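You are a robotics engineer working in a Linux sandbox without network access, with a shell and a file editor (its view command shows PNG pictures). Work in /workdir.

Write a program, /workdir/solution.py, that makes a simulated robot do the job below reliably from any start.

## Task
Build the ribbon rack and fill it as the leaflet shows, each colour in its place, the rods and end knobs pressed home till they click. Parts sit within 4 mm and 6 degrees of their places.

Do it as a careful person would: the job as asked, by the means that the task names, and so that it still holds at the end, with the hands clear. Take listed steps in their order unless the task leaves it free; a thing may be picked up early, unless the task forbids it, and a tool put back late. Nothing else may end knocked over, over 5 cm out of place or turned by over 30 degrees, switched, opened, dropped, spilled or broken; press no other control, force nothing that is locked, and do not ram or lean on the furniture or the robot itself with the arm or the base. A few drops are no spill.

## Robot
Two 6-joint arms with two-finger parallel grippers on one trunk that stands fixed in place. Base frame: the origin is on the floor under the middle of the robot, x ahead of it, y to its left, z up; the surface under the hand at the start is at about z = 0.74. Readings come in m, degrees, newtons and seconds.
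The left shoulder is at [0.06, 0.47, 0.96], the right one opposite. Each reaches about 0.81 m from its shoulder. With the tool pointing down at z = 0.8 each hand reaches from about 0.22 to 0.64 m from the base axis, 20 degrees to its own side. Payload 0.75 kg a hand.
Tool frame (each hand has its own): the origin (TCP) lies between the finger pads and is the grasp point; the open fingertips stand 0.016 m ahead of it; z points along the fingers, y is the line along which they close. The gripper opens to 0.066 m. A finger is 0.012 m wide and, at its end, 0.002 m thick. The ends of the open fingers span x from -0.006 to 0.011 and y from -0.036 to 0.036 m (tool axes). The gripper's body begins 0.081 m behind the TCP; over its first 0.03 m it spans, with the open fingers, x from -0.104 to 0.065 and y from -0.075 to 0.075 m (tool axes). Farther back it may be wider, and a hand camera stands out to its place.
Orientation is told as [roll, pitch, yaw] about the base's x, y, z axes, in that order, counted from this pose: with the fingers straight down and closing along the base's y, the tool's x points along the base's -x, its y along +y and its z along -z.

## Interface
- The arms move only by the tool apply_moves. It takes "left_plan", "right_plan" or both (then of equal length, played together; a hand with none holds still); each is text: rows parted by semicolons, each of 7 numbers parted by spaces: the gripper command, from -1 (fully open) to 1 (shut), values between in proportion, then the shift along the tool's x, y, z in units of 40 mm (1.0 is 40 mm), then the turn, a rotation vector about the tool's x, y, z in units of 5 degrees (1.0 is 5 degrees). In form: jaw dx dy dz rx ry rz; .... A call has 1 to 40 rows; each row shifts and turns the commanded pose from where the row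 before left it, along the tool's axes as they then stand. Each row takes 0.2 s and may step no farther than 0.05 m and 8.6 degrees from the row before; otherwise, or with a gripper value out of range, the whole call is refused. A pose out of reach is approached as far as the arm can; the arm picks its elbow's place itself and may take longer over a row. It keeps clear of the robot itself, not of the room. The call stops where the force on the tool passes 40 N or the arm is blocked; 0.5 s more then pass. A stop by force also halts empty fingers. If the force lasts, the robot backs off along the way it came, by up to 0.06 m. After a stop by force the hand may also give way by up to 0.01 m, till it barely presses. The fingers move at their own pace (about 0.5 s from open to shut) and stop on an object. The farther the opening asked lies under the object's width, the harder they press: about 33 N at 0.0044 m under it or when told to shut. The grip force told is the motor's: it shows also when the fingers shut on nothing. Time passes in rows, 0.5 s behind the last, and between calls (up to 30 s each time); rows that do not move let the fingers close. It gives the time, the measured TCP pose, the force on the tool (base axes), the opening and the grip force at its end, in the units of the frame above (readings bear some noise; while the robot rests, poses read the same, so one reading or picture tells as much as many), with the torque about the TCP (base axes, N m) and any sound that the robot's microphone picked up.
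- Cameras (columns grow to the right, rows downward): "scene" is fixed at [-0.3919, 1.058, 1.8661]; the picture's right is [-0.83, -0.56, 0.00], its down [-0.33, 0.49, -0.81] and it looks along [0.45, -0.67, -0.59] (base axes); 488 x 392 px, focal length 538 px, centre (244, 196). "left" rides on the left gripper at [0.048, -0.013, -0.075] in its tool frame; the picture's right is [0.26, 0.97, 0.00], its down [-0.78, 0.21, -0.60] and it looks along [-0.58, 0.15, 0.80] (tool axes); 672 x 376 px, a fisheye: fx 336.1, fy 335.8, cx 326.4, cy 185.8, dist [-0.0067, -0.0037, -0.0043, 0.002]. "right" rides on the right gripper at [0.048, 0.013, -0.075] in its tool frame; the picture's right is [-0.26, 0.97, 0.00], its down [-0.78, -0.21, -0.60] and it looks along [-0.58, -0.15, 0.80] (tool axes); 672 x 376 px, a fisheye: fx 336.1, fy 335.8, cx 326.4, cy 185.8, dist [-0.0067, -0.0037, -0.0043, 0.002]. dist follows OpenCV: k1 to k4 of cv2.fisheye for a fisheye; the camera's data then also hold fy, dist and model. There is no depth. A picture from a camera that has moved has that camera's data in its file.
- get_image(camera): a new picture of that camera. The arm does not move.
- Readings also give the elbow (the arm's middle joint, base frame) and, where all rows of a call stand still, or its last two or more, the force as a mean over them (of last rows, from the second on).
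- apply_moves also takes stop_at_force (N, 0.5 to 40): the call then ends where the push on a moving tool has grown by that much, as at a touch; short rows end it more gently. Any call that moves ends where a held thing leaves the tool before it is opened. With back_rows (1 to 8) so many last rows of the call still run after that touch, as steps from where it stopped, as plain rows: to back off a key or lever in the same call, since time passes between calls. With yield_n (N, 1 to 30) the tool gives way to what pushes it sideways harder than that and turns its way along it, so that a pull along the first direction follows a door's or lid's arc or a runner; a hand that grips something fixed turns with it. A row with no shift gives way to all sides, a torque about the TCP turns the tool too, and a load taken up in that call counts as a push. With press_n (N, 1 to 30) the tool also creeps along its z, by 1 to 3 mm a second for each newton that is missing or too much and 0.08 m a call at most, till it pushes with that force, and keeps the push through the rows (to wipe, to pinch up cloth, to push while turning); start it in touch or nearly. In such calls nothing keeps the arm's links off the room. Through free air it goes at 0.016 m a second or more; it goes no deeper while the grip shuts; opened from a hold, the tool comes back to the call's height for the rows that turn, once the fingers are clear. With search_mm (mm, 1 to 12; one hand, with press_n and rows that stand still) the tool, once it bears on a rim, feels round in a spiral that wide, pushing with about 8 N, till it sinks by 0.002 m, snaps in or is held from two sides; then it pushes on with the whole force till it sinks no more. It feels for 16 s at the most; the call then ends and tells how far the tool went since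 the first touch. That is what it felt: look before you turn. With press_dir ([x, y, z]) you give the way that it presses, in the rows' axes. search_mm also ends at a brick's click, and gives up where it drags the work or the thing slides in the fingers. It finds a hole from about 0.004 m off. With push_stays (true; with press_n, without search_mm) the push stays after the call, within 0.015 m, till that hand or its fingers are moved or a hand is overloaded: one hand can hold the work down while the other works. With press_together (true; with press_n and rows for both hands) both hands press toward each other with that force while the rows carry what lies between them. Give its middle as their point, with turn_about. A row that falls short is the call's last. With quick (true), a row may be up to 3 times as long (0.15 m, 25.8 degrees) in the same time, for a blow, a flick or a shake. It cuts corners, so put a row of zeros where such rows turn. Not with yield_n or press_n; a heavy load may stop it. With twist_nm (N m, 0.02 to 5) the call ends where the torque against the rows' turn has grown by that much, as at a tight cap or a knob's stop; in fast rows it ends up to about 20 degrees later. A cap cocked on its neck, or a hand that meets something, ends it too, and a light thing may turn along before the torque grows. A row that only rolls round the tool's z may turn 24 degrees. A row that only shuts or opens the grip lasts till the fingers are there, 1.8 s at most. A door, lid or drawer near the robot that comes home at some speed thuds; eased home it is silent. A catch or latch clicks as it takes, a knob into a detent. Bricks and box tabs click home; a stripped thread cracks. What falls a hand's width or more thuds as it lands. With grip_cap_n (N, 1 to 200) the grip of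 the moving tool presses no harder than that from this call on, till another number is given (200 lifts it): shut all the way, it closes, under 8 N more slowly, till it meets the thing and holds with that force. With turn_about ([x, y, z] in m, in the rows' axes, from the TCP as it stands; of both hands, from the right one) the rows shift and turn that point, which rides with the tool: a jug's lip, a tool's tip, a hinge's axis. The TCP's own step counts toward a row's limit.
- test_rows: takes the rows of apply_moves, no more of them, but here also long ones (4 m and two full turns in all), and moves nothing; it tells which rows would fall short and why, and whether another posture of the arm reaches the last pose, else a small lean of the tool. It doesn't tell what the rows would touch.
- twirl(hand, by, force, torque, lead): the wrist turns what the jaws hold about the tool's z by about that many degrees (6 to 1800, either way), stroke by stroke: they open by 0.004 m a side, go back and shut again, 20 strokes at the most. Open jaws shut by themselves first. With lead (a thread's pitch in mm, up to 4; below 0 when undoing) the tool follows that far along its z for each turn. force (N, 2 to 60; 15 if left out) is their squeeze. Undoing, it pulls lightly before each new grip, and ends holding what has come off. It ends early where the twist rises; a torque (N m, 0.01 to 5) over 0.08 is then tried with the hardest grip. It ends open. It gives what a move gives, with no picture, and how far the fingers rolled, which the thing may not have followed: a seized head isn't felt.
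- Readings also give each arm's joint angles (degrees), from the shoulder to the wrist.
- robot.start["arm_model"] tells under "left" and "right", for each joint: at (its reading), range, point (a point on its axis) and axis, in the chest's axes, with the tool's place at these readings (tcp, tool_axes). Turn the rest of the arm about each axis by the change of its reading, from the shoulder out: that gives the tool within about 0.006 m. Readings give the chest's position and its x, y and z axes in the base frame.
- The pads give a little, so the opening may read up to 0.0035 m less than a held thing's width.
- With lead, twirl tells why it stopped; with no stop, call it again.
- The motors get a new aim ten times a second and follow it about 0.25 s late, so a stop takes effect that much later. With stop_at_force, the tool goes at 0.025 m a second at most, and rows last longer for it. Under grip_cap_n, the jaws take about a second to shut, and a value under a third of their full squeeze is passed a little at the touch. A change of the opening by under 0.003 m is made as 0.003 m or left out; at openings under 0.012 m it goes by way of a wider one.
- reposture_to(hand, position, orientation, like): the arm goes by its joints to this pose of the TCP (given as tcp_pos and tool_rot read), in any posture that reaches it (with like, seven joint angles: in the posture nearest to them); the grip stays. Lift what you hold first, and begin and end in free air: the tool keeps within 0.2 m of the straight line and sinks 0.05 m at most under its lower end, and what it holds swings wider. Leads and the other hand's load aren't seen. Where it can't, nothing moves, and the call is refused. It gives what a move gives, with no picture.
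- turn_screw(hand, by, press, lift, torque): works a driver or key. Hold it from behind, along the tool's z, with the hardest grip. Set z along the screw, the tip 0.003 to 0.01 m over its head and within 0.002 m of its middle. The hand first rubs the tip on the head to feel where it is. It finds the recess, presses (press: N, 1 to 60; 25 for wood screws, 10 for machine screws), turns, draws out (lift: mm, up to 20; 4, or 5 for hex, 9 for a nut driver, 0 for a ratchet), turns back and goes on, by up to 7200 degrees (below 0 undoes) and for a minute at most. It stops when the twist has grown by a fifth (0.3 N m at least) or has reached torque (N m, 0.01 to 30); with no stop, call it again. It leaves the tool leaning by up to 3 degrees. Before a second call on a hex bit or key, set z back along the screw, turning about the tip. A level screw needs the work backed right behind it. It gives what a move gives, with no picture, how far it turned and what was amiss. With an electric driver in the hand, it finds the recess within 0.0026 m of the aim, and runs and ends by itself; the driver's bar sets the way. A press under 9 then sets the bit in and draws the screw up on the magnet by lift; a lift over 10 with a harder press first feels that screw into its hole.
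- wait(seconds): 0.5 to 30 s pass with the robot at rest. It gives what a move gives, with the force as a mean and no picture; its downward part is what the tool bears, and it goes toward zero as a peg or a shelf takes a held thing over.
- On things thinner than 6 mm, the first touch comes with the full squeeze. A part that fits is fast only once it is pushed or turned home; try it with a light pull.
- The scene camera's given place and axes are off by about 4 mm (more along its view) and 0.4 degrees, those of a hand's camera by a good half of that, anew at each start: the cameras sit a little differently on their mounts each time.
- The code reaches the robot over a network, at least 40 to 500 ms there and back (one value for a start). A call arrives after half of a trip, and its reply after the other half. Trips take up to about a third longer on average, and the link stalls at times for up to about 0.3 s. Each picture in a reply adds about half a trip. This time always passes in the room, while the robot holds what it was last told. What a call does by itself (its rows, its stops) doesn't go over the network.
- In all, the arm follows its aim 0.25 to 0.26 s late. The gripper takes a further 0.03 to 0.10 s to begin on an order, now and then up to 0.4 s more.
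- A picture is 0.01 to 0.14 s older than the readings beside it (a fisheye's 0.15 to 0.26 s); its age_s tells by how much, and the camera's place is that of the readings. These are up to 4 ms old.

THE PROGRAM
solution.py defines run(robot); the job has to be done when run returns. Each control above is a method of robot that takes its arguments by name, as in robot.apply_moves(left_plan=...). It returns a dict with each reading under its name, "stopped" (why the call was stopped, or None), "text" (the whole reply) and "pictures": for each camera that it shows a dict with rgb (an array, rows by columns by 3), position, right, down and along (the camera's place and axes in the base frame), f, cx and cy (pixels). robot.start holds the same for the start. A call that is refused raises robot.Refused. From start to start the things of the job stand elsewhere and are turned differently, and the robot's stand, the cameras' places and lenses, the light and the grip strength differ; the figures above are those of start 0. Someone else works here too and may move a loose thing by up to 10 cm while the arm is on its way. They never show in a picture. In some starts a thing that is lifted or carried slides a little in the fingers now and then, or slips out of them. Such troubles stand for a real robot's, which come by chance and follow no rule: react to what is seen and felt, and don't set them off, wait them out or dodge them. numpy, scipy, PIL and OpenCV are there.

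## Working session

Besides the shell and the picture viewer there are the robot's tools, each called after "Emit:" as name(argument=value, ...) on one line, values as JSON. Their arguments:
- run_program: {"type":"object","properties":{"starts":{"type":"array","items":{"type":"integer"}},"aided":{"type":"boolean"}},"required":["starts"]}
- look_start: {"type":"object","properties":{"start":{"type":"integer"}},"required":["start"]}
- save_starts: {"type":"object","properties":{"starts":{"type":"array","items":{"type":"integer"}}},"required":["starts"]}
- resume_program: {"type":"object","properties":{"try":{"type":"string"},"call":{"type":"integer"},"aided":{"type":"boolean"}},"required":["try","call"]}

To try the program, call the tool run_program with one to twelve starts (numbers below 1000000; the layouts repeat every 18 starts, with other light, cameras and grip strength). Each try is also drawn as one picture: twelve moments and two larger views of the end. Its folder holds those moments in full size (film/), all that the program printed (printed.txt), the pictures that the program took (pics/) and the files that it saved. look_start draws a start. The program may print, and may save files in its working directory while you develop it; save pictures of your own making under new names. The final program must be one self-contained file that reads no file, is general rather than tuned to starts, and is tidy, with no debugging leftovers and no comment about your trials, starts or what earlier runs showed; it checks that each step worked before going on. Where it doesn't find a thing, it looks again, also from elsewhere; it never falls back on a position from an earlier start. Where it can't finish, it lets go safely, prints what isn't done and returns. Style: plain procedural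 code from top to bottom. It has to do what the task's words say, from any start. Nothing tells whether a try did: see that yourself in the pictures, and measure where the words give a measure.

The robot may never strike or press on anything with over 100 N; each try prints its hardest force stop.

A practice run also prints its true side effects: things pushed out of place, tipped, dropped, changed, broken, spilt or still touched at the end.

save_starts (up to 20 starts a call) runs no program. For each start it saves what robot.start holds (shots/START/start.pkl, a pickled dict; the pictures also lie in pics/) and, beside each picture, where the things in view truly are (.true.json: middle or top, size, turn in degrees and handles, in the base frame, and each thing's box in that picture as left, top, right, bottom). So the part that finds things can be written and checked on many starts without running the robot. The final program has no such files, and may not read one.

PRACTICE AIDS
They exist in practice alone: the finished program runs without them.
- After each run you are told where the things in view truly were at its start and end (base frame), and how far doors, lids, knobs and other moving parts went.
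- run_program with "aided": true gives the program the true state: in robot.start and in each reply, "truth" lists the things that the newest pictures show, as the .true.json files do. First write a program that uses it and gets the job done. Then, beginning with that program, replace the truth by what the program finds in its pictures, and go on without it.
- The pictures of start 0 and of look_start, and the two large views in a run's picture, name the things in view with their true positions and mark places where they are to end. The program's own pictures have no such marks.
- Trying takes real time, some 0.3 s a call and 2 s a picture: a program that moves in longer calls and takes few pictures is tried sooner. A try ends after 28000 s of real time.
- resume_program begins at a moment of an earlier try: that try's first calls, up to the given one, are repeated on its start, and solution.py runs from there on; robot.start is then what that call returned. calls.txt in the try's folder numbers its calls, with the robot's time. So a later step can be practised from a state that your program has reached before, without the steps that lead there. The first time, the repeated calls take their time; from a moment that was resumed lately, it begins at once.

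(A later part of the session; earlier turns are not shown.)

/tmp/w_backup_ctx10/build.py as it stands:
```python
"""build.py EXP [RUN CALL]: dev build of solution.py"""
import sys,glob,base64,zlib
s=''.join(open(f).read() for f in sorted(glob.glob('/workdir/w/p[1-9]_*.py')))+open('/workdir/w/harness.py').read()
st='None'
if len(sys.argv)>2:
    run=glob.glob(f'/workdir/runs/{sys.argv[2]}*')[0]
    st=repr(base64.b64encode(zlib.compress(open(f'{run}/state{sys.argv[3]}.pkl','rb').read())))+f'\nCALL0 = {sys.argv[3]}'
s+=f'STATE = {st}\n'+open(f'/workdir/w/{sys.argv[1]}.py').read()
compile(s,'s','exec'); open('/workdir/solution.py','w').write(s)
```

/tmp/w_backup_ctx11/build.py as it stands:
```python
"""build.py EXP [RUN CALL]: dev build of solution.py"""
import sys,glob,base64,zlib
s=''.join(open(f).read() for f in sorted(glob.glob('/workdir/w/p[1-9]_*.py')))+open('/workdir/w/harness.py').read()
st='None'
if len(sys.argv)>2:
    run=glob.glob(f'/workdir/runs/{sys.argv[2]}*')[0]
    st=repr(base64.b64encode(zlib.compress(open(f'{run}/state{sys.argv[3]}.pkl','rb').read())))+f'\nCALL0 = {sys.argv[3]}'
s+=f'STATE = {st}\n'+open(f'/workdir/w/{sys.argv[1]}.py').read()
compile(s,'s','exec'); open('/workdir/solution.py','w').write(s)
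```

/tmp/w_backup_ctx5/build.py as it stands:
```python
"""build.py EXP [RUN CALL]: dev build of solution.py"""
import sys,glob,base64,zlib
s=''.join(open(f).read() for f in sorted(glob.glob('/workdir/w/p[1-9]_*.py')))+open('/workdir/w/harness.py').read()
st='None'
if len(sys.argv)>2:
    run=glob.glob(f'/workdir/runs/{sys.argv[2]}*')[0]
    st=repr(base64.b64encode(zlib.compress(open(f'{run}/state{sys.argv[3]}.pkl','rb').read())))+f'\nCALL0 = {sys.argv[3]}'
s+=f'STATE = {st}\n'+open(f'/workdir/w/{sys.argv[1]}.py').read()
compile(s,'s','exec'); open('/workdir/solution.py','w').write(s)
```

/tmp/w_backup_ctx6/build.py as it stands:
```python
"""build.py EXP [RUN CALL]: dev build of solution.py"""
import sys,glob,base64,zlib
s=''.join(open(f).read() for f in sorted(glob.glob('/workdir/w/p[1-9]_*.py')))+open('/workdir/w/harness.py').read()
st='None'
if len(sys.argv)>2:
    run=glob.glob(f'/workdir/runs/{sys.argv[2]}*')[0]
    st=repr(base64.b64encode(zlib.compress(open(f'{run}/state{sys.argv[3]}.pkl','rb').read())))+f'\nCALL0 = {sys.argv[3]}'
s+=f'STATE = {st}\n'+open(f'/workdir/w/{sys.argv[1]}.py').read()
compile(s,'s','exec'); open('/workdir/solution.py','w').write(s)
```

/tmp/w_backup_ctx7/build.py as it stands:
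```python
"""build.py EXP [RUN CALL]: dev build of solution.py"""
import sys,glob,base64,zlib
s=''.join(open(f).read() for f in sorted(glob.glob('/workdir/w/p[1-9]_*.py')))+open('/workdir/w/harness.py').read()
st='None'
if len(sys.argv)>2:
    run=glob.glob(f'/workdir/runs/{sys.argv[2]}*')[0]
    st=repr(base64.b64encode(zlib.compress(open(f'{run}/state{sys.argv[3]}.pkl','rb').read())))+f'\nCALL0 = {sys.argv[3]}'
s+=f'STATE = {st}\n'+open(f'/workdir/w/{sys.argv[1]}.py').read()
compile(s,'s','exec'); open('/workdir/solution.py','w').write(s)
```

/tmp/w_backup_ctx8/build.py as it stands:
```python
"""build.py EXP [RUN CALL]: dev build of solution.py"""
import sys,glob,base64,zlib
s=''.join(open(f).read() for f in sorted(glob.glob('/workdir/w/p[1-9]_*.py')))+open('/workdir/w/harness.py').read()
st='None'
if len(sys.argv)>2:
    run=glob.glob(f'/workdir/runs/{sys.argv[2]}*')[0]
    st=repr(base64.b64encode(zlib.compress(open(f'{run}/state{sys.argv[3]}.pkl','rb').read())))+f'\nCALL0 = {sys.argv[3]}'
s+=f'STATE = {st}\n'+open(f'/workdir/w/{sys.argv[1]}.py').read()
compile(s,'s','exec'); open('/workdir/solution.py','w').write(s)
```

```bash
cd /workdir/w && cat p9_main.py
```

```text
# ---------------------------------------------------------------- picking parts up

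places = {}      # for each part, in the leaflet's order: what it goes on, its pose there, the way in, how many mm it goes in


def list_places():
    places.clear()
    places["upright"] = "base", shift(SLOT_X, SLOT_Y, 0.5), -Z, TENON
    for rod, (x, z) in zip(RODS, ROD_HOLES):
        places[rod] = "upright", shift(x, -UPRIGHT_HALF, z), Y, PEG
    for rod, end, colours in zip(RODS, ROD_ENDS, LEAFLET):
        for k, colour in enumerate(colours):
            name = next(name for name in SPOOLS if things[name]["shape"]["colour"] == colour and name not in places)
            face = COLLAR + 2 + SPOOL_WIDTH * k
            places[name] = rod, shift(0, -face - SPOOL_WIDTH / 2, 0), Y, end - face
    for rod, end, knob in zip(RODS, ROD_ENDS, KNOBS):
        places[knob] = rod, shift(0, -end, 0), Y, KNOB_HALF
    places["bar"] = "base", shift(BAR_X, BAR_Y, BAR_SHOULDER), -Z, BAR_FOOT - BAR_SHOULDER


def place_of(name, out=0, aside=(0, 0, 0)):
    """A part's place in the room, some mm out along its way in."""
    parent, seat, way, _ = places[name]
    return where(parent) @ seat @ shift(*(aside - way * out))


def short_by(name):
    """How many mm a part still has to go in."""
    return -(inverse(place_of(name)) @ where(name))[:3, 3] @ places[name][2] / MM


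def aim_at(hand, name, out, aside=(0, 0, 0)):
    return place_of(name, out, aside) @ on(name, hand)


def check_hold(hands, name, also=()):
    """Lets some hands look how a part lies in the fingers."""
    unsettle(name, 1.5, 1.5)
    marks = follow([snap(hand) for hand in hands], [name, *also])
    if not seen(marks, name, 0.6, 8):
        raise Trouble(f"the {name} does not lie in the fingers as it did")
    return marks


def let_go(hand, back=50):
    arms[hand]["weight"] = 0
    grip(hand, min(OPEN, arms[hand]["gap"] + RELEASE + MM), 2)
    move(hand, where(hand) @ shift(0, 0, -back), 15)


def close_in(hand, name, way, counted):
    """From before a grasp: looks, moves in, shuts the fingers and lets the part ride on the hand."""
    G, planned, giver = way["grasp"], where(name), [OTHER[hand]] * (held_by(OTHER[hand]) == name)
    for back in (24, 0):
        for loose in giver + [root(name)]:
            unsettle(loose, 1.5, 0.5)
        view = snap(hand)
        found = seen(follow([view], giver + [name]), name, 0.75 if giver else 0.6, 8)
        if found and name in KNOBS:
            tell_ends(view, name)
        distance, angle = apart(planned, where(name))
        if not found or distance > 0.02 or angle > 15:
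            raise Trouble(f"the {name} is not where it was")
        move(hand, where(name) @ G @ shift(0, 0, -back), 20 if back else 10)
    grip(hand, 0, 4)
    if abs(arms[hand]["gap"] - way["width"] + MM) > 3 * MM:
        grip(hand, way["opening"])
        move(hand, where(hand) @ shift(0, 0, -50), 15)
        raise Trouble(f"the {name} is not between the fingers")
    unsettle(root(name), 1.5, 0.5)
    off = to_twist(on(hand, name) @ G) * [1, 0, 1, 0, 1, 0]
    A = adjoint(counted)
    put(name, hand, from_twist(off) @ inverse(counted), A @ spread([1, 0.15, 1], [0.4, 1.5, 0.4]) @ A.T)
    arms[hand]["weight"] = 2.5 * (name == "upright")


def take(hand, name, way, counted, meet):
    """One step of a plan: a hand takes a part from where it lies, or from the other hand at a meeting pose."""
    other, before = OTHER[hand], way["grasp"] @ shift(0, 0, -65)
    log("step", hand, name, "merit", round(way["merit"], 2), "G", tw(way["grasp"]).round(), "q", joints_for(hand, (where(name) if meet is None else meet) @ way["grasp"]).round())
    if things[name]["parent"] == hand:
        put(name, hand, inverse(counted), adjoint(counted) @ spread(1, 1) @ adjoint(counted).T)
    elif meet is None:
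        clear_way(hand, where(name) @ way["grasp"])
        travel({hand: where(name) @ before}, {hand: way["opening"]})
        close_in(hand, name, way, counted)
        move(hand, raised(hand, where(hand), where(hand)[2, 3] + 0.04), 12)
    else:
        travel({hand: meet @ before}, {hand: way["opening"]})
        travel({other: meet @ on(name, other)})
        check_hold([other], name)
        close_in(hand, name, way, counted)
        let_go(other)


def put_down(hand, poses):
    """Sets what a hand holds on the table, at the first of some poses or else as it is held."""
    name = held_by(hand)
    if poses:
        T = poses[0] @ on(name, hand)
    else:
        around, points = obstacles(hand), hand_points(hand, arms[hand]["gap"], True)
        spots = [world["middle"] + [x, y, 0] for x in np.arange(-0.13, 0.14, 0.04) for y in np.arange(-0.52, 0.53, 0.04)]
        poses = [tool_pose(spot, bearing(hand, spot), 15) for spot in spots]
        poses = [moved(T, Z * (TABLE - apply(T, points)[:, 2].min())) for T in poses]
        T = max(poses, key=lambda T: min(clearance(apply(T, points), around, 0.05, 0), ease(hand, T) / 600))
    clear_way(hand, T)
    travel({hand: moved(T, Z * 0.03)})
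    move(hand, moved(T, -Z * MM), 5, free=False)
    hand_over(name, None)
    loosen(name, spread(2, 3))
    let_go(hand)


def fetch(name, hands):
    """Gets a part into one of these hands, held so that it can be put in its place. Gives that hand. A knob
    that is held by the wrong end stays so when it is passed over, so it is laid down and taken anew."""
    goals = [place_of(name), place_of(name, places[name][3] + 35)]
    for _ in range(5):
        steps, ready = plan_carry(name, goals, hands)
        holder = things[name]["parent"]
        if not ready and name in KNOBS and holder in HANDS:
            rest = next((T for T in resting_poses(holder)[:10] if plan_carry(name, goals, hands, T)[1]), None)
            if rest is not None:
                put_down(holder, [rest])
                locate(name)
                continue
        if not steps:
            break
        for hand, way, counted, meet in steps:
            take(hand, name, way, counted, meet)
        if ready:
            return hand
        check_hold([hand], name)
    if things[name]["parent"] in HANDS:
        put_down(things[name]["parent"], resting_poses(things[name]["parent"]))
    raise Trouble(f"there is no way to hold the {name} for its place")


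# ---------------------------------------------------------------- putting parts in

NUDGES = [(0, 0), (0, 0), (-1.2, 0), (0, -1.2), (0, 1.2), (1.2, 0)]
PRESSED = RODS + KNOBS


def look_at_rack(hand):
    unsettle("base", 1.5, 0.5)
    marks = look(hand, ["base"])
    if agreement(marks, "base")[1] < 0.65:
        raise Trouble("the rack is not where it was")
    return marks


def post_watcher(hand, name):
    """Brings the other hand to where it sees a held part's place from the side."""
    parent, seat, _, depth = places[name]
    other, tools = OTHER[hand], [aim_at(hand, name, out) for out in (0, depth + 35, depth + 70)]
    spot, distance, azimuth = place_of(name)[:3, 3], 0.2, 0
    if parent == "base":
        spot, distance, azimuth = apply(where("base"), seat[:3, 3] * [1, 1, 0]), 0.25, 75 * SIDE[other]
    T = plan_gaze(other, spot, distance, heading(where("base")) + azimuth, 55, tools)
    clear_way(other, T)
    travel({other: T}, {other: OPEN})
    look_at_rack(other)


def watch(hand, name):
    """Looks at a held part and at the rack; both hands do, unless it is a spool."""
    unsettle("base", 1, 0.3)
    if name != "upright":
        relax("upright", places["upright"][1], 0.75, spread([0.3, 0.3, 0.2], [0.8, 0.1, 0.25]))
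    parent = places[name][0]
    if parent in RODS:
        relax(parent, places[parent][1], 0.75, spread([0.15, 0.3, 0.15], [0.6, 0, 0.6]))
    if agreement(check_hold([hand] if name in SPOOLS else [OTHER[hand], hand], name, ["base"]), "base")[1] < 0.65:
        raise Trouble("the rack is not where it was")


def line_up(hand, name, out, aside):
    for _ in range(4):
        move(hand, aim_at(hand, name, out, aside), 10)
        watch(hand, name)
        distance, angle = apart(where(hand), aim_at(hand, name, out, aside))
        if distance < 3.5 * MM and angle < 2.5:
            return
    raise Trouble(f"the {name} does not line up with its place")


def yielding(hand, name):
    """The arm gives more in some directions than in others. Gives how far aside a hand has to aim, for each mm
    that it aims ahead, to push a part straight in."""
    T, way = place_of(name), places[name][2]
    J = joint_twists(hand, joints_for(hand, aim_at(hand, name, 0)))
    J = T[:3, :3].T @ (J[:3] - skew(T[:3, 3]) @ J[3:])
    give = J @ (way @ J / STIFFNESS)
    return give / (give @ way) - way


def wiggle(hand, name):
    """Works a part that has caught some mm further in, by a straight push with small circles."""
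    aside = yielding(hand, name)
    aside *= min(4, 3.5 / np.linalg.norm(aside))
    circles = [turn(places[name][2], angle) @ unit(aside) * 1.5 for angle in range(0, 720, 60)]
    drive({hand: [aim_at(hand, name, short_by(name) - 4, aside + off) for off in circles + [0, -aside / 3]]}, free=False)
    watch(hand, name)
    log("   wiggled", name, aside.round(1), tw(inverse(place_of(name)) @ where(name)).round(1))


def enter(hand, name):
    """Brings a held part past the rim at which it could catch. A close fit is aimed a little to the side from
    which the part slides toward its hole when it touches."""
    _, _, way, depth = places[name]
    rim = depth - TIP * (name in SPOOLS)
    for u, v in NUDGES:
        aside = u * X + v * np.cross(X, way) + (name not in SPOOLS) * unit(yielding(hand, name))
        line_up(hand, name, depth + 7, aside)
        log("   lined up", name, aside.round(1), tw(inverse(place_of(name, depth + 7, aside)) @ where(name)).round(1), "hold", tw(on(hand, name)).round(1))
        for deep, enough in ((8, 4),) if name in SPOOLS else ((4.5, 1.5), (8.5, 4.5)):
            move(hand, aim_at(hand, name, rim - deep, aside * (deep < 8.5)), 3, free=False)
            watch(hand, name)
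            log("   entered", name, deep, round(rim - short_by(name), 1), tw(inverse(place_of(name)) @ where(name)).round(1))
            if short_by(name) > rim - enough - 1:
                wiggle(hand, name)
            if short_by(name) > rim - enough:
                break
        else:
            return
        back_out(hand, name)
    raise Trouble(f"the {name} catches at its place")


def back_out(hand, name):
    way = place_of(name)[:3, :3] @ places[name][2]
    move(hand, moved(where(hand), -way * (places[name][3] + 14 - short_by(name)) * MM), 5, free=False)


def brace_at(off):
    return where("upright") @ shift(0, off, 0) @ world["brace"]


def steady(name, G):
    """Sets the left hand's shut fingertips behind the upright, in line with a part that the right hand will
    press with its tool at G."""
    parent, seat = places[name][:2]
    world["brace"] = plan_brace((seat if parent == "upright" else places[parent][1])[:3, 3], place_of(name) @ G)
    log("   brace", tw(world["brace"]).round())
    travel({"left": brace_at(30)}, {"left": 0})
    for off in (7, 1):
        look_at_rack("left")
        move("left", brace_at(off), 10, free=off > 1)


def press(name, G, most):
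    """Presses a rod or a knob home against the left hand, harder and harder, till it clicks."""
    axis = where("upright")[:3, 1]
    try:
        for force in range(4, most + 1, 4):
            if world["clicked"]:
                break
            push_with("left", -axis * (force + 4), apply(where("left"), [0.004, 0, 0.0157]))
            push_with("right", axis * force, place_of(name)[:3, 3])
            drive({"left": [brace_at(0)], "right": [place_of(name) @ G]}, free=False)
            log("   push", force, "short", tw(inverse(place_of(name)) @ where("right") @ inverse(G)).round(1))
    except Trouble as trouble:
        print(f"{name}: {trouble}")
    for hand in HANDS:
        push_with(hand)
    drive({"left": [brace_at(2)], "right": [where("right")]}, free=False)
    things[name]["fast"] = world["clicked"]


def shove(name):
    """Presses a knob that sits on its rod home with the right hand's shut fingertips."""
    ways = [style((0, -KNOB_HALF - 6, 0), 90, lean, 11, 0, 0, play=0) for lean in (35, 45, 55)]
    G = max(grasp_options("right", name, [place_of(name, -5)], ways), key=lambda way: way["merit"])["grasp"]
    world["clicked"] = False
    steady(name, G)
    travel({"right": place_of(name, 25) @ G}, {"right": 0})
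    for out in (9, 3):
        look_at_rack("right")
        move("right", place_of(name, out) @ G, 8, free=out > 3)
    press(name, G, 32)
    move("right", place_of(name, 25) @ G, 10, free=False)


def insert(name):
    """Takes a part to its place, puts it in and lets go."""
    parent, seat, _, depth = places[name]
    hand = fetch(name, HANDS if name == "upright" else ["right"])
    mark("held " + name)
    if name in SPOOLS:
        clear_way(hand, aim_at(hand, name, 0))
    else:
        post_watcher(hand, name)
    travel({hand: aim_at(hand, name, depth + 35)})
    watch(hand, name)
    world["clicked"] = False
    try:
        enter(hand, name)
        if name in PRESSED:
            steady(name, on(name, hand))
            press(name, on(name, hand), 32 if name in RODS else 12)
            if name in RODS and not things[name]["fast"]:
                raise Trouble(f"the {name} has not clicked")
        else:
            move(hand, aim_at(hand, name, -2.5 * (parent == "base")), 8 if name in SPOOLS else 4, free=False)
            if name not in SPOOLS:
                watch(hand, name)
            log("   seated", name, tw(inverse(place_of(name)) @ where(name)).round(1))
            if short_by(name) > (3 if name in SPOOLS else 1.5):
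                wiggle(hand, name)
            if short_by(name) > 3 or not near_place(name, 6):
                raise Trouble(f"the {name} stops short of its place")
    except Trouble:
        if held_by(hand) and short_by(name) < depth + 5:
            back_out(hand, name)
        raise
    if name in SPOOLS:
        put(name, parent, seat @ shift(0, 0, -1.8), spread([0.3, 1, 0.2], [1, 0, 1]))
    else:
        put(name, parent, seat, spread([0.3, 1, 0.3], 1) if name in PRESSED else spread(1, 1))
    let_go(hand)
    marks = look_at_rack(hand)
    log("   placed", name, "%d/%.2f" % support(marks.get(name, NO_MARKS)), tw(inverse(place_of(name)) @ where(name)).round(1), "base", tw(where("base")).round(1))
    if not seen(marks, name, 0.6, 8) or not in_place(name):
        raise Trouble(f"the {name} is not seen in its place")


def near_place(name, mm):
    T = inverse(place_of(name)) @ where(name)
    return np.linalg.norm(T[:3, 3]) < mm * MM and abs(T[1, 1]) > np.cos(6 * DEG)


def in_place(name):
    """Whether a part lies in its place, as far as is known."""
    return not lost(name) and root(name) == "base" and near_place(name, 4.5)


def done(name):
    return in_place(name) and (name not in PRESSED or things[name].get("fast"))


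def install(name):
    for attempt in range(6):
        try:
            if attempt:
                for hand in HANDS:
                    make_room(hand)
                locate("base")
                if attempt > 1:
                    compare_arms(5)
                if things[name]["parent"] not in HANDS:
                    locate(name, (-20, 0, 20)[attempt % 3])
            if not in_place(name):
                insert(name)
            if name in KNOBS and not things[name].get("fast"):
                shove(name)
            if not done(name):
                raise Trouble(f"the {name} has not clicked")
            mark("done " + name)
            return
        except Trouble as trouble:
            print(f"{name}: {trouble}")
            log("TROUBLE", name, trouble)
    raise Trouble(f"the {name} would not go in")


# ---------------------------------------------------------------- the job

def inspect():
    """Looks at the rack from both sides. Gives the parts that are not in their places."""
    counts = {name: np.zeros(2) for name in places}
    for hand, azimuth in (("right", 50), ("left", -40)):
        make_room(OTHER[hand])
        travel({hand: plan_gaze(hand, apply(where("base"), [0, 0.02, 0.05]), 0.3, azimuth, 45)}, {hand: OPEN})
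        for name, marks in look_at_rack(hand).items():
            points, share = support(marks)
            counts[name] = counts.get(name, 0) + np.array([points, points * share])
    log("   inspect", {name: counts[name].round() for name in places})
    return [name for name in places if not done(name) or counts[name][1] < 0.4 * counts[name][0] - 4]


def build():
    survey()
    list_places()
    mark("surveyed")
    place_base()
    mark("based")
    for name in places:
        install(name)


def run(robot):
    start_arms(robot)
    add_parts()
    job()


def job():
    try:
        build()
        wrong = inspect()
    except (Trouble, world["robot"].Refused) as trouble:
        print(f"Given up: {trouble}.")
        log("GIVEN UP", trouble)
        wrong = [name for name in places if not done(name)] or ["the rack"]
    for hand in HANDS:
        try:
            if held_by(hand):
                put_down(hand, resting_poses(hand))
            make_room(hand)
        except Trouble as trouble:
            print(f"{hand} hand: {trouble}")
    print("Not done: " + ", ".join(wrong) if wrong else "The rack is built and filled.")
```

```bash
cd /workdir/w && python3 build.py full && wc -l ../solution.py && rm -rf /tmp/w_backup_ctx12 && mkdir -p /tmp/w_backup_ctx12 && cp *.py /tmp/w_backup_ctx12/
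```

```text
2482 ../solution.py
```

Emit:
run_program(starts=[267,288,289,290,291,292,293,294,295,296,297,303])

```text
start 267: the program ran to its end; ended at 1583 s after 835 calls; force stops 0; side effects: none; picture: runs/030_start267/film.png
truly, at the start (base frame, m): rack base middle [0.428, -0.127, 0.754], turned -89.0 degrees; rack upright middle [0.434, 0.275, 0.828], turned 11.0 degrees; ribbon spool middle [0.453, -0.402, 0.774], turned -8.0 degrees; ribbon spool middle [0.542, -0.471, 0.774], turned -8.0 degrees; ribbon spool middle [0.356, -0.389, 0.774], turned -8.0 degrees; ribbon spool middle [0.558, -0.36, 0.774], turned -8.0 degrees; ribbon spool middle [0.438, -0.513, 0.774], turned -8.0 degrees; ribbon spool middle [0.348, -0.444, 0.774], turned -8.0 degrees; ribbon spool middle [0.55, -0.416, 0.774], turned -8.0 degrees; ribbon spool middle [0.341, -0.5, 0.774], turned -8.0 degrees; ribbon spool middle [0.461, -0.347, 0.774], turned -8.0 degrees; ribbon spool middle [0.535, -0.527, 0.774], turned -8.0 degrees; ribbon spool middle [0.364, -0.333, 0.774], turned -8.0 degrees; ribbon spool middle [0.445, -0.458, 0.774], turned -8.0 degrees; guide bar middle [0.33, 0.059, 0.76], turned 141.0 degrees; long rod middle [0.573, 0.186, 0.762], turned 11.0 degrees
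truly, at the end (base frame, m): rack base middle [0.377, -0.112, 0.754], turned -92.0 degrees; rack upright middle [0.395, -0.039, 0.828], turned -2.0 degrees; ribbon spool middle [0.322, -0.062, 0.807], turned 177.0 degrees; ribbon spool middle [0.32, -0.08, 0.807], turned -2.0 degrees; ribbon spool middle [0.32, -0.098, 0.807], turned -2.0 degrees; ribbon spool middle [0.319, -0.116, 0.807], turned 178.0 degrees; ribbon spool middle [0.318, -0.134, 0.806], turned -2.0 degrees; ribbon spool middle [0.393, -0.066, 0.843], turned 178.0 degrees; ribbon spool middle [0.391, -0.121, 0.842], turned 178.0 degrees; ribbon spool middle [0.392, -0.103, 0.842], turned -3.0 degrees; ribbon spool middle [0.393, -0.085, 0.842], turned 178.0 degrees; ribbon spool middle [0.464, -0.106, 0.877], turned -2.0 degrees; ribbon spool middle [0.465, -0.088, 0.877], turned 178.0 degrees; ribbon spool middle [0.465, -0.07, 0.877], turned -2.0 degrees; guide bar middle [0.33, 0.059, 0.76], turned 141.0 degrees; end knob middle [0.318, -0.156, 0.808], turned -179.0 degrees
base: no hand reaches the base's slot
knob 1: the knob 1 is not where it was
knob 1: the knob 1 is not where it was
knob 3: the knob 3 has slipped from the fingers
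knob 3: the knob 3 is not in sight
knob 3: the knob 3 is not in sight
knob 3: the knob 3 is not in sight
knob 3: the knob 3 is not in sight
knob 3: the knob 3 is not in sight
Given up: the knob 3 would not go in.
Not done: knob 3, bar
calls 835 real 1682

start 288: the program ran to its end; ended at 994 s after 561 calls; force stops 0; side effects: none; picture: runs/030_start288/film.png
truly, at the start (base frame, m): rack base middle [0.453, -0.111, 0.754], turned -103.0 degrees; rack upright middle [0.458, 0.303, 0.828], turned -3.0 degrees; ribbon spool middle [0.446, -0.364, 0.774], turned -3.0 degrees; ribbon spool middle [0.541, -0.425, 0.774], turned -3.0 degrees; ribbon spool middle [0.348, -0.359, 0.774], turned -3.0 degrees; ribbon spool middle [0.546, -0.313, 0.774], turned -3.0 degrees; ribbon spool middle [0.44, -0.476, 0.774], turned -3.0 degrees; ribbon spool middle [0.345, -0.415, 0.774], turned -3.0 degrees; ribbon spool middle [0.544, -0.369, 0.774], turned -3.0 degrees; ribbon spool middle [0.342, -0.471, 0.774], turned -3.0 degrees; ribbon spool middle [0.449, -0.308, 0.774], turned -3.0 degrees; ribbon spool middle [0.538, -0.481, 0.774], turned -3.0 degrees; ribbon spool middle [0.351, -0.303, 0.774], turned -3.0 degrees; ribbon spool middle [0.443, -0.42, 0.774], turned -3.0 degrees; guide bar middle [0.335, 0.163, 0.766], turned -132.0 degrees; long rod middle [0.572, 0.183, 0.762], turned -3.0 degrees
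truly, at the end (base frame, m): rack base middle [0.367, -0.081, 0.754], turned -102.0 degrees; rack upright middle [0.397, -0.011, 0.828], turned -12.0 degrees; ribbon spool middle [0.321, -0.022, 0.808], turned 168.0 degrees; ribbon spool middle [0.317, -0.04, 0.807], turned -12.0 degrees; ribbon spool middle [0.314, -0.057, 0.807], turned -12.0 degrees; ribbon spool middle [0.31, -0.075, 0.807], turned 168.0 degrees; ribbon spool middle [0.307, -0.093, 0.806], turned -11.0 degrees; ribbon spool middle [0.392, -0.037, 0.842], turned 168.0 degrees; ribbon spool middle [0.381, -0.091, 0.842], turned 169.0 degrees; ribbon spool middle [0.384, -0.073, 0.842], turned -11.0 degrees; ribbon spool middle [0.387, -0.055, 0.842], turned 168.0 degrees; ribbon spool middle [0.455, -0.09, 0.877], turned -12.0 degrees; ribbon spool middle [0.458, -0.071, 0.877], turned 168.0 degrees; ribbon spool middle [0.461, -0.053, 0.877], turned -12.0 degrees; guide bar middle [0.262, -0.069, 0.776], turned -101.0 degrees; long rod middle [0.315, -0.054, 0.809], turned 166.0 degrees
base: the base is not where it was
The rack is built and filled.
calls 561 real 1214

start 289: the program ran to its end; ended at 1020 s after 596 calls; force stops 0; side effects: none; picture: runs/030_start289/film.png
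truly, at the start (base frame, m): rack base middle [0.507, -0.037, 0.754], turned -100.0 degrees; rack upright middle [0.481, 0.385, 0.828], turned -4.0 degrees; ribbon spool middle [0.482, -0.292, 0.774], turned -7.0 degrees; ribbon spool middle [0.572, -0.361, 0.774], turned -7.0 degrees; ribbon spool middle [0.384, -0.28, 0.774], turned -7.0 degrees; ribbon spool middle [0.586, -0.249, 0.774], turned -7.0 degrees; ribbon spool middle [0.467, -0.403, 0.774], turned -7.0 degrees; ribbon spool middle [0.377, -0.335, 0.774], turned -7.0 degrees; ribbon spool middle [0.579, -0.305, 0.774], turned -7.0 degrees; ribbon spool middle [0.37, -0.391, 0.774], turned -7.0 degrees; ribbon spool middle [0.489, -0.237, 0.774], turned -7.0 degrees; ribbon spool middle [0.564, -0.416, 0.774], turned -7.0 degrees; ribbon spool middle [0.392, -0.224, 0.774], turned -7.0 degrees; ribbon spool middle [0.474, -0.348, 0.774], turned -7.0 degrees; guide bar middle [0.362, 0.272, 0.768], turned -94.0 degrees; long rod middle [0.593, 0.264, 0.762], turned -4.0 degrees
truly, at the end (base frame, m): rack base middle [0.404, -0.05, 0.754], turned -99.0 degrees; rack upright middle [0.43, 0.02, 0.828], turned -9.0 degrees; ribbon spool middle [0.355, 0.006, 0.807], turned -9.0 degrees; ribbon spool middle [0.353, -0.012, 0.807], turned -9.0 degrees; ribbon spool middle [0.35, -0.03, 0.807], turned 171.0 degrees; ribbon spool middle [0.346, -0.048, 0.806], turned -9.0 degrees; ribbon spool middle [0.344, -0.066, 0.806], turned -9.0 degrees; ribbon spool middle [0.426, -0.007, 0.842], turned 171.0 degrees; ribbon spool middle [0.417, -0.061, 0.841], turned 171.0 degrees; ribbon spool middle [0.421, -0.043, 0.842], turned 171.0 degrees; ribbon spool middle [0.423, -0.025, 0.842], turned -9.0 degrees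; ribbon spool middle [0.492, -0.055, 0.877], turned -8.0 degrees; ribbon spool middle [0.494, -0.037, 0.877], turned -9.0 degrees; ribbon spool middle [0.496, -0.019, 0.877], turned 171.0 degrees; guide bar middle [0.299, -0.044, 0.776], turned -99.0 degrees; end knob middle [0.341, -0.088, 0.808], turned 175.0 degrees
The rack is built and filled.
calls 596 real 1221

start 290: the program ran to its end; ended at 1077 s after 655 calls; force stops 0; side effects: none; picture: runs/030_start290/film.png
truly, at the start (base frame, m): rack base middle [0.438, -0.009, 0.754], turned 100.0 degrees; rack upright middle [0.466, 0.37, 0.828], turned 0.0 degrees; ribbon spool middle [0.442, -0.31, 0.774], turned 8.0 degrees; ribbon spool middle [0.546, -0.352, 0.774], turned 8.0 degrees; ribbon spool middle [0.345, -0.323, 0.774], turned 8.0 degrees; ribbon spool middle [0.531, -0.241, 0.774], turned 8.0 degrees; ribbon spool middle [0.457, -0.421, 0.774], turned 8.0 degrees; ribbon spool middle [0.352, -0.378, 0.774], turned 8.0 degrees; ribbon spool middle [0.539, -0.297, 0.774], turned 8.0 degrees; ribbon spool middle [0.359, -0.434, 0.774], turned 8.0 degrees; ribbon spool middle [0.434, -0.254, 0.774], turned 8.0 degrees; ribbon spool middle [0.554, -0.408, 0.774], turned 8.0 degrees; ribbon spool middle [0.337, -0.267, 0.774], turned 8.0 degrees; ribbon spool middle [0.449, -0.365, 0.774], turned 8.0 degrees; guide bar middle [0.314, 0.312, 0.753], turned 86.0 degrees; long rod middle [0.586, 0.256, 0.762], turned 0.0 degrees
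truly, at the end (base frame, m): rack base middle [0.389, -0.04, 0.754], turned -92.0 degrees; rack upright middle [0.406, 0.034, 0.828], turned -2.0 degrees; ribbon spool middle [0.333, 0.01, 0.807], turned -2.0 degrees; ribbon spool middle [0.332, -0.008, 0.807], turned -2.0 degrees; ribbon spool middle [0.331, -0.026, 0.807], turned 177.0 degrees; ribbon spool middle [0.331, -0.045, 0.807], turned -2.0 degrees; ribbon spool middle [0.33, -0.063, 0.806], turned 178.0 degrees; ribbon spool middle [0.405, 0.006, 0.842], turned 177.0 degrees; ribbon spool middle [0.403, -0.048, 0.842], turned -2.0 degrees; ribbon spool middle [0.404, -0.03, 0.842], turned -2.0 degrees; ribbon spool middle [0.404, -0.012, 0.842], turned 178.0 degrees; ribbon spool middle [0.476, -0.034, 0.877], turned -2.0 degrees; ribbon spool middle [0.477, -0.016, 0.877], turned -3.0 degrees; ribbon spool middle [0.476, 0.002, 0.877], turned -2.0 degrees; guide bar middle [0.283, -0.046, 0.776], turned -92.0 degrees; end knob middle [0.33, -0.084, 0.808], turned -4.0 degrees
base: the base is not where it was
The rack is built and filled.
calls 655 real 1351

start 291: the program ran to its end; ended at 1093 s after 720 calls; force stops 0; side effects: none; picture: runs/030_start291/film.png
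truly, at the start (base frame, m): rack base middle [0.427, -0.083, 0.754], turned -24.0 degrees; rack upright middle [0.451, 0.336, 0.828], turned -1.0 degrees; ribbon spool middle [0.438, -0.375, 0.774], turned 4.0 degrees; ribbon spool middle [0.54, -0.423, 0.774], turned 4.0 degrees; ribbon spool middle [0.34, -0.382, 0.774], turned 4.0 degrees; ribbon spool middle [0.532, -0.312, 0.774], turned 4.0 degrees; ribbon spool middle [0.446, -0.486, 0.774], turned 4.0 degrees; ribbon spool middle [0.344, -0.438, 0.774], turned 4.0 degrees; ribbon spool middle [0.536, -0.367, 0.774], turned 4.0 degrees; ribbon spool middle [0.349, -0.494, 0.774], turned 4.0 degrees; ribbon spool middle [0.434, -0.319, 0.774], turned 4.0 degrees; ribbon spool middle [0.544, -0.479, 0.774], turned 4.0 degrees; ribbon spool middle [0.336, -0.326, 0.774], turned 4.0 degrees; ribbon spool middle [0.442, -0.431, 0.774], turned 4.0 degrees; guide bar middle [0.331, 0.253, 0.766], turned -55.0 degrees; long rod middle [0.568, 0.219, 0.762], turned -1.0 degrees
truly, at the end (base frame, m): rack base middle [0.393, -0.038, 0.754], turned -101.0 degrees; rack upright middle [0.421, 0.032, 0.828], turned -11.0 degrees; ribbon spool middle [0.346, 0.019, 0.808], turned -12.0 degrees; ribbon spool middle [0.342, 0.001, 0.807], turned -12.0 degrees; ribbon spool middle [0.339, -0.016, 0.807], turned -11.0 degrees; ribbon spool middle [0.335, -0.034, 0.807], turned -11.0 degrees; ribbon spool middle [0.332, -0.052, 0.806], turned -11.0 degrees; ribbon spool middle [0.416, 0.006, 0.842], turned 169.0 degrees; ribbon spool middle [0.407, -0.048, 0.842], turned 170.0 degrees; ribbon spool middle [0.409, -0.03, 0.842], turned 169.0 degrees; ribbon spool middle [0.413, -0.012, 0.842], turned -11.0 degrees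; ribbon spool middle [0.479, -0.044, 0.877], turned 169.0 degrees; ribbon spool middle [0.483, -0.026, 0.877], turned 169.0 degrees; ribbon spool middle [0.487, -0.009, 0.877], turned -11.0 degrees; guide bar middle [0.288, -0.029, 0.776], turned 79.0 degrees; end knob middle [0.328, -0.073, 0.808], turned -12.0 degrees
upright: the upright stops short of its place
upright: there is no way to hold the upright for its place
The rack is built and filled.
calls 720 real 1373

start 292: the program ran to its end; ended at 836 s after 422 calls; force stops 0; side effects: spool rack spool short1 on the floor; spool rack base is still touched; picture: runs/030_start292/film.png
truly, at the start (base frame, m): rack base middle [0.475, -0.083, 0.754], turned -91.0 degrees; rack upright middle [0.516, 0.37, 0.828], turned 0.0 degrees; ribbon spool middle [0.487, -0.323, 0.774], turned -8.0 degrees; ribbon spool middle [0.577, -0.392, 0.774], turned -8.0 degrees; ribbon spool middle [0.39, -0.311, 0.774], turned -8.0 degrees; ribbon spool middle [0.592, -0.281, 0.774], turned -8.0 degrees; ribbon spool middle [0.473, -0.434, 0.774], turned -8.0 degrees; ribbon spool middle [0.383, -0.366, 0.774], turned -8.0 degrees; ribbon spool middle [0.584, -0.336, 0.774], turned -8.0 degrees; ribbon spool middle [0.375, -0.422, 0.774], turned -8.0 degrees; ribbon spool middle [0.495, -0.268, 0.774], turned -8.0 degrees; ribbon spool middle [0.57, -0.447, 0.774], turned -8.0 degrees; ribbon spool middle [0.397, -0.255, 0.774], turned -8.0 degrees; ribbon spool middle [0.48, -0.379, 0.774], turned -8.0 degrees; guide bar middle [0.355, 0.213, 0.763], turned -75.0 degrees; long rod middle [0.635, 0.256, 0.762], turned 0.0 degrees
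truly, at the end (base frame, m): rack base middle [0.294, -0.256, 0.801], turned 162.0 degrees; rack upright middle [0.386, -0.299, 0.836], turned -107.0 degrees; ribbon spool middle [0.376, -0.221, 0.827], turned -84.0 degrees; ribbon spool middle [0.361, -0.216, 0.835], turned -109.0 degrees; ribbon spool middle [0.346, -0.211, 0.843], turned 71.0 degrees; ribbon spool middle [0.449, -0.531, 0.762], turned -131.0 degrees; ribbon spool middle [0.401, -0.607, 0.774], turned -15.0 degrees; ribbon spool middle [0.317, -0.534, 0.774], turned -13.0 degrees; ribbon spool middle [0.522, -0.524, 0.774], turned -14.0 degrees; ribbon spool middle [0.304, -0.586, 0.774], turned -14.0 degrees; ribbon spool middle [0.425, -0.469, 0.76], turned 12.0 degrees; ribbon spool middle [0.494, -0.634, 0.774], turned -12.0 degrees; ribbon spool middle [0.413, -0.556, 0.774], turned -23.0 degrees; guide bar middle [0.355, 0.213, 0.763], turned -75.0 degrees; long rod middle [0.35, -0.212, 0.844], turned -28.0 degrees; end knob middle [0.471, 0.296, 0.759], turned 0.0 degrees
spool 9: the spool 9 is not seen in its place
spool 9: the rack is not where it was
spool 9: the base is not in sight
spool 9: the base is not in sight
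spool 9: the base is not in sight
spool 9: the base is not in sight
Given up: the spool 9 would not go in.
Not done: spool 9, spool 8, spool 3, spool 5, spool 4, spool 10, spool 7, spool 1, spool 12, knob 1, knob 2, knob 3, bar
calls 422 real 1372

start 293: the program ran to its end; ended at 1145 s after 640 calls; force stops 0; side effects: none; picture: runs/030_start293/film.png
truly, at the start (base frame, m): rack base middle [0.389, -0.001, 0.754], turned -169.0 degrees; rack upright middle [0.416, 0.42, 0.828], turned 0.0 degrees; ribbon spool middle [0.417, -0.286, 0.774], turned 3.0 degrees; ribbon spool middle [0.518, -0.338, 0.774], turned 3.0 degrees; ribbon spool middle [0.319, -0.29, 0.774], turned 3.0 degrees; ribbon spool middle [0.513, -0.226, 0.774], turned 3.0 degrees; ribbon spool middle [0.422, -0.398, 0.774], turned 3.0 degrees; ribbon spool middle [0.322, -0.346, 0.774], turned 3.0 degrees; ribbon spool middle [0.515, -0.282, 0.774], turned 3.0 degrees; ribbon spool middle [0.324, -0.402, 0.774], turned 3.0 degrees; ribbon spool middle [0.415, -0.23, 0.774], turned 3.0 degrees; ribbon spool middle [0.52, -0.393, 0.774], turned 3.0 degrees; ribbon spool middle [0.317, -0.234, 0.774], turned 3.0 degrees; ribbon spool middle [0.42, -0.342, 0.774], turned 3.0 degrees; guide bar middle [0.261, 0.222, 0.763], turned 72.0 degrees; long rod middle [0.536, 0.306, 0.762], turned 0.0 degrees
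truly, at the end (base frame, m): rack base middle [0.366, -0.036, 0.754], turned -109.0 degrees; rack upright middle [0.405, 0.029, 0.828], turned -19.0 degrees; ribbon spool middle [0.329, 0.028, 0.807], turned 160.0 degrees; ribbon spool middle [0.323, 0.011, 0.807], turned -20.0 degrees; ribbon spool middle [0.317, -0.006, 0.807], turned 160.0 degrees; ribbon spool middle [0.31, -0.023, 0.807], turned -20.0 degrees; ribbon spool middle [0.305, -0.04, 0.806], turned -19.0 degrees; ribbon spool middle [0.396, 0.003, 0.842], turned 160.0 degrees; ribbon spool middle [0.378, -0.048, 0.842], turned -20.0 degrees; ribbon spool middle [0.384, -0.031, 0.842], turned -19.0 degrees; ribbon spool middle [0.39, -0.014, 0.842], turned -20.0 degrees; ribbon spool middle [0.452, -0.057, 0.877], turned -19.0 degrees; ribbon spool middle [0.457, -0.039, 0.877], turned -20.0 degrees; ribbon spool middle [0.463, -0.023, 0.877], turned 160.0 degrees; guide bar middle [0.264, -0.01, 0.776], turned 71.0 degrees; long rod middle [0.318, -0.002, 0.809], turned 150.0 degrees
The rack is built and filled.
calls 640 real 1442

start 294: the program ran to its end; ended at 940 s after 593 calls; force stops 0; side effects: none; picture: runs/030_start294/film.png
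truly, at the start (base frame, m): rack base middle [0.434, -0.023, 0.754], turned -103.0 degrees; rack upright middle [0.448, 0.394, 0.828], turned 3.0 degrees; ribbon spool middle [0.459, -0.285, 0.774], turned -2.0 degrees; ribbon spool middle [0.554, -0.345, 0.774], turned -2.0 degrees; ribbon spool middle [0.361, -0.281, 0.774], turned -2.0 degrees; ribbon spool middle [0.559, -0.233, 0.774], turned -2.0 degrees; ribbon spool middle [0.454, -0.397, 0.774], turned -2.0 degrees; ribbon spool middle [0.358, -0.337, 0.774], turned -2.0 degrees; ribbon spool middle [0.557, -0.289, 0.774], turned -2.0 degrees; ribbon spool middle [0.356, -0.393, 0.774], turned -2.0 degrees; ribbon spool middle [0.461, -0.229, 0.774], turned -2.0 degrees; ribbon spool middle [0.552, -0.4, 0.774], turned -2.0 degrees; ribbon spool middle [0.363, -0.225, 0.774], turned -2.0 degrees; ribbon spool middle [0.456, -0.341, 0.774], turned -2.0 degrees; guide bar middle [0.317, 0.39, 0.763], turned -79.0 degrees; long rod middle [0.572, 0.285, 0.762], turned 3.0 degrees
truly, at the end (base frame, m): rack base middle [0.385, -0.041, 0.754], turned -98.0 degrees; rack upright middle [0.411, 0.03, 0.828], turned -8.0 degrees; ribbon spool middle [0.336, 0.013, 0.808], turned -9.0 degrees; ribbon spool middle [0.333, -0.005, 0.807], turned -9.0 degrees; ribbon spool middle [0.33, -0.023, 0.807], turned 172.0 degrees; ribbon spool middle [0.327, -0.041, 0.807], turned 172.0 degrees; ribbon spool middle [0.325, -0.059, 0.806], turned -8.0 degrees; ribbon spool middle [0.407, 0.002, 0.843], turned 172.0 degrees; ribbon spool middle [0.399, -0.052, 0.842], turned 172.0 degrees; ribbon spool middle [0.401, -0.034, 0.842], turned -8.0 degrees; ribbon spool middle [0.404, -0.016, 0.842], turned -9.0 degrees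; ribbon spool middle [0.473, -0.045, 0.877], turned -8.0 degrees; ribbon spool middle [0.475, -0.027, 0.877], turned -9.0 degrees; ribbon spool middle [0.477, -0.009, 0.877], turned 171.0 degrees; guide bar middle [0.28, -0.036, 0.776], turned 82.0 degrees; end knob middle [0.322, -0.079, 0.808], turned -10.0 degrees
The rack is built and filled.
calls 593 real 1161

start 295: the program ran to its end; ended at 1148 s after 609 calls; force stops 0; side effects: none; picture: runs/030_start295/film.png
truly, at the start (base frame, m): rack base middle [0.439, -0.089, 0.754], turned -92.0 degrees; rack upright middle [0.447, 0.315, 0.828], turned -3.0 degrees; ribbon spool middle [0.437, -0.386, 0.774], turned -1.0 degrees; ribbon spool middle [0.534, -0.444, 0.774], turned -1.0 degrees; ribbon spool middle [0.339, -0.384, 0.774], turned -1.0 degrees; ribbon spool middle [0.536, -0.332, 0.774], turned -1.0 degrees; ribbon spool middle [0.435, -0.498, 0.774], turned -1.0 degrees; ribbon spool middle [0.338, -0.44, 0.774], turned -1.0 degrees; ribbon spool middle [0.535, -0.388, 0.774], turned -1.0 degrees; ribbon spool middle [0.337, -0.496, 0.774], turned -1.0 degrees; ribbon spool middle [0.438, -0.33, 0.774], turned -1.0 degrees; ribbon spool middle [0.533, -0.5, 0.774], turned -1.0 degrees; ribbon spool middle [0.34, -0.328, 0.774], turned -1.0 degrees; ribbon spool middle [0.436, -0.442, 0.774], turned -1.0 degrees; guide bar middle [0.329, 0.202, 0.768], turned -93.0 degrees; long rod middle [0.56, 0.195, 0.762], turned -3.0 degrees
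truly, at the end (base frame, m): rack base middle [0.418, -0.048, 0.754], turned -96.0 degrees; rack upright middle [0.441, 0.024, 0.828], turned -6.0 degrees; ribbon spool middle [0.366, 0.005, 0.808], turned 173.0 degrees; ribbon spool middle [0.364, -0.013, 0.807], turned -6.0 degrees; ribbon spool middle [0.363, -0.031, 0.807], turned 174.0 degrees; ribbon spool middle [0.36, -0.048, 0.807], turned 174.0 degrees; ribbon spool middle [0.359, -0.067, 0.806], turned -6.0 degrees; ribbon spool middle [0.438, -0.004, 0.842], turned 174.0 degrees; ribbon spool middle [0.431, -0.059, 0.842], turned 174.0 degrees; ribbon spool middle [0.433, -0.039, 0.842], turned -6.0 degrees; ribbon spool middle [0.435, -0.021, 0.842], turned 174.0 degrees; ribbon spool middle [0.506, -0.048, 0.877], turned -6.0 degrees; ribbon spool middle [0.508, -0.029, 0.877], turned 174.0 degrees; ribbon spool middle [0.509, -0.011, 0.877], turned -6.0 degrees; guide bar middle [0.313, -0.047, 0.776], turned -96.0 degrees; end knob middle [0.357, -0.088, 0.808], turned 179.0 degrees
The rack is built and filled.
calls 609 real 1338

start 296: the program ran to its end; ended at 1323 s after 644 calls; force stops 0; side effects: none; picture: runs/030_start296/film.png
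truly, at the start (base frame, m): rack base middle [0.461, -0.036, 0.754], turned -73.0 degrees; rack upright middle [0.457, 0.393, 0.828], turned -12.0 degrees; ribbon spool middle [0.449, -0.324, 0.774], turned 5.0 degrees; ribbon spool middle [0.552, -0.37, 0.774], turned 5.0 degrees; ribbon spool middle [0.352, -0.333, 0.774], turned 5.0 degrees; ribbon spool middle [0.542, -0.259, 0.774], turned 5.0 degrees; ribbon spool middle [0.46, -0.435, 0.774], turned 5.0 degrees; ribbon spool middle [0.357, -0.389, 0.774], turned 5.0 degrees; ribbon spool middle [0.547, -0.314, 0.774], turned 5.0 degrees; ribbon spool middle [0.362, -0.444, 0.774], turned 5.0 degrees; ribbon spool middle [0.444, -0.268, 0.774], turned 5.0 degrees; ribbon spool middle [0.557, -0.426, 0.774], turned 5.0 degrees; ribbon spool middle [0.347, -0.277, 0.774], turned 5.0 degrees; ribbon spool middle [0.455, -0.379, 0.774], turned 5.0 degrees; guide bar middle [0.303, 0.325, 0.763], turned 54.0 degrees; long rod middle [0.55, 0.257, 0.762], turned -12.0 degrees
truly, at the end (base frame, m): rack base middle [0.415, -0.049, 0.754], turned -95.0 degrees; rack upright middle [0.436, 0.024, 0.828], turned -5.0 degrees; ribbon spool middle [0.362, 0.004, 0.807], turned 174.0 degrees; ribbon spool middle [0.361, -0.014, 0.807], turned -5.0 degrees; ribbon spool middle [0.359, -0.032, 0.807], turned 175.0 degrees; ribbon spool middle [0.358, -0.051, 0.807], turned -5.0 degrees; ribbon spool middle [0.356, -0.07, 0.806], turned -4.0 degrees; ribbon spool middle [0.434, -0.003, 0.842], turned 175.0 degrees; ribbon spool middle [0.43, -0.058, 0.842], turned 176.0 degrees; ribbon spool middle [0.431, -0.039, 0.842], turned -5.0 degrees; ribbon spool middle [0.432, -0.021, 0.842], turned 175.0 degrees; ribbon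 spool middle [0.502, -0.047, 0.877], turned 175.0 degrees; ribbon spool middle [0.503, -0.029, 0.877], turned 175.0 degrees; ribbon spool middle [0.505, -0.011, 0.878], turned -5.0 degrees; guide bar middle [0.31, -0.05, 0.776], turned 85.0 degrees; end knob middle [0.355, -0.09, 0.808], turned 167.0 degrees
knob 3: the knob 3 is not where it was
bar: there is no way to hold the bar for its place
The rack is built and filled.
calls 644 real 1555

start 297: the program ran to its end; ended at 1090 s after 583 calls; force stops 0; side effects: none; picture: runs/030_start297/film.png
truly, at the start (base frame, m): rack base middle [0.471, -0.061, 0.754], turned -88.0 degrees; rack upright middle [0.467, 0.356, 0.828], turned -2.0 degrees; ribbon spool middle [0.455, -0.313, 0.774], turned 5.0 degrees; ribbon spool middle [0.558, -0.359, 0.774], turned 5.0 degrees; ribbon spool middle [0.357, -0.322, 0.774], turned 5.0 degrees; ribbon spool middle [0.547, -0.248, 0.774], turned 5.0 degrees; ribbon spool middle [0.465, -0.424, 0.774], turned 5.0 degrees; ribbon spool middle [0.362, -0.377, 0.774], turned 5.0 degrees; ribbon spool middle [0.552, -0.303, 0.774], turned 5.0 degrees; ribbon spool middle [0.368, -0.433, 0.774], turned 5.0 degrees; ribbon spool middle [0.45, -0.257, 0.774], turned 5.0 degrees; ribbon spool middle [0.563, -0.415, 0.774], turned 5.0 degrees; ribbon spool middle [0.352, -0.266, 0.774], turned 5.0 degrees; ribbon spool middle [0.46, -0.368, 0.774], turned 5.0 degrees; guide bar middle [0.332, 0.169, 0.76], turned 118.0 degrees; long rod middle [0.582, 0.238, 0.762], turned -2.0 degrees
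truly, at the end (base frame, m): rack base middle [0.402, -0.043, 0.754], turned -99.0 degrees; rack upright middle [0.429, 0.028, 0.828], turned -9.0 degrees; ribbon spool middle [0.354, 0.013, 0.807], turned -9.0 degrees; ribbon spool middle [0.35, -0.005, 0.807], turned -9.0 degrees; ribbon spool middle [0.347, -0.022, 0.807], turned 171.0 degrees; ribbon spool middle [0.345, -0.04, 0.807], turned -9.0 degrees; ribbon spool middle [0.342, -0.058, 0.806], turned -8.0 degrees; ribbon spool middle [0.424, 0.001, 0.842], turned 171.0 degrees; ribbon spool middle [0.416, -0.053, 0.842], turned 171.0 degrees; ribbon spool middle [0.418, -0.035, 0.842], turned -9.0 degrees; ribbon spool middle [0.422, -0.017, 0.842], turned -9.0 degrees; ribbon spool middle [0.489, -0.047, 0.877], turned -8.0 degrees; ribbon spool middle [0.492, -0.029, 0.877], turned -9.0 degrees; ribbon spool middle [0.495, -0.011, 0.877], turned -9.0 degrees; guide bar middle [0.297, -0.037, 0.776], turned 82.0 degrees; end knob middle [0.339, -0.08, 0.808], turned -10.0 degrees
The rack is built and filled.
calls 583 real 1292

start 303: the program ran to its end; ended at 953 s after 612 calls; force stops 0; side effects: none; picture: runs/030_start303/film.png
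truly, at the start (base frame, m): rack base middle [0.428, -0.127, 0.754], turned -89.0 degrees; rack upright middle [0.434, 0.275, 0.828], turned 11.0 degrees; ribbon spool middle [0.453, -0.402, 0.774], turned -8.0 degrees; ribbon spool middle [0.542, -0.471, 0.774], turned -8.0 degrees; ribbon spool middle [0.356, -0.389, 0.774], turned -8.0 degrees; ribbon spool middle [0.558, -0.36, 0.774], turned -8.0 degrees; ribbon spool middle [0.438, -0.513, 0.774], turned -8.0 degrees; ribbon spool middle [0.348, -0.444, 0.774], turned -8.0 degrees; ribbon spool middle [0.55, -0.416, 0.774], turned -8.0 degrees; ribbon spool middle [0.341, -0.5, 0.774], turned -8.0 degrees; ribbon spool middle [0.461, -0.347, 0.774], turned -8.0 degrees; ribbon spool middle [0.535, -0.527, 0.774], turned -8.0 degrees; ribbon spool middle [0.364, -0.333, 0.774], turned -8.0 degrees; ribbon spool middle [0.445, -0.458, 0.774], turned -8.0 degrees; guide bar middle [0.33, 0.059, 0.76], turned 141.0 degrees; long rod middle [0.573, 0.186, 0.762], turned 11.0 degrees
truly, at the end (base frame, m): rack base middle [0.39, -0.112, 0.754], turned -93.0 degrees; rack upright middle [0.409, -0.039, 0.828], turned -3.0 degrees; ribbon spool middle [0.336, -0.061, 0.807], turned 176.0 degrees; ribbon spool middle [0.334, -0.079, 0.807], turned -3.0 degrees; ribbon spool middle [0.333, -0.096, 0.807], turned -3.0 degrees; ribbon spool middle [0.333, -0.115, 0.807], turned -3.0 degrees; ribbon spool middle [0.332, -0.133, 0.806], turned -3.0 degrees; ribbon spool middle [0.408, -0.065, 0.843], turned 177.0 degrees; ribbon spool middle [0.404, -0.119, 0.842], turned -3.0 degrees; ribbon spool middle [0.405, -0.102, 0.842], turned -3.0 degrees; ribbon spool middle [0.407, -0.084, 0.842], turned 176.0 degrees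; ribbon spool middle [0.477, -0.106, 0.877], turned -2.0 degrees; ribbon spool middle [0.478, -0.088, 0.877], turned -3.0 degrees; ribbon spool middle [0.479, -0.07, 0.877], turned -3.0 degrees; guide bar middle [0.285, -0.115, 0.776], turned 87.0 degrees; end knob middle [0.331, -0.155, 0.808], turned -175.0 degrees
The rack is built and filled.
calls 612 real 1205
```

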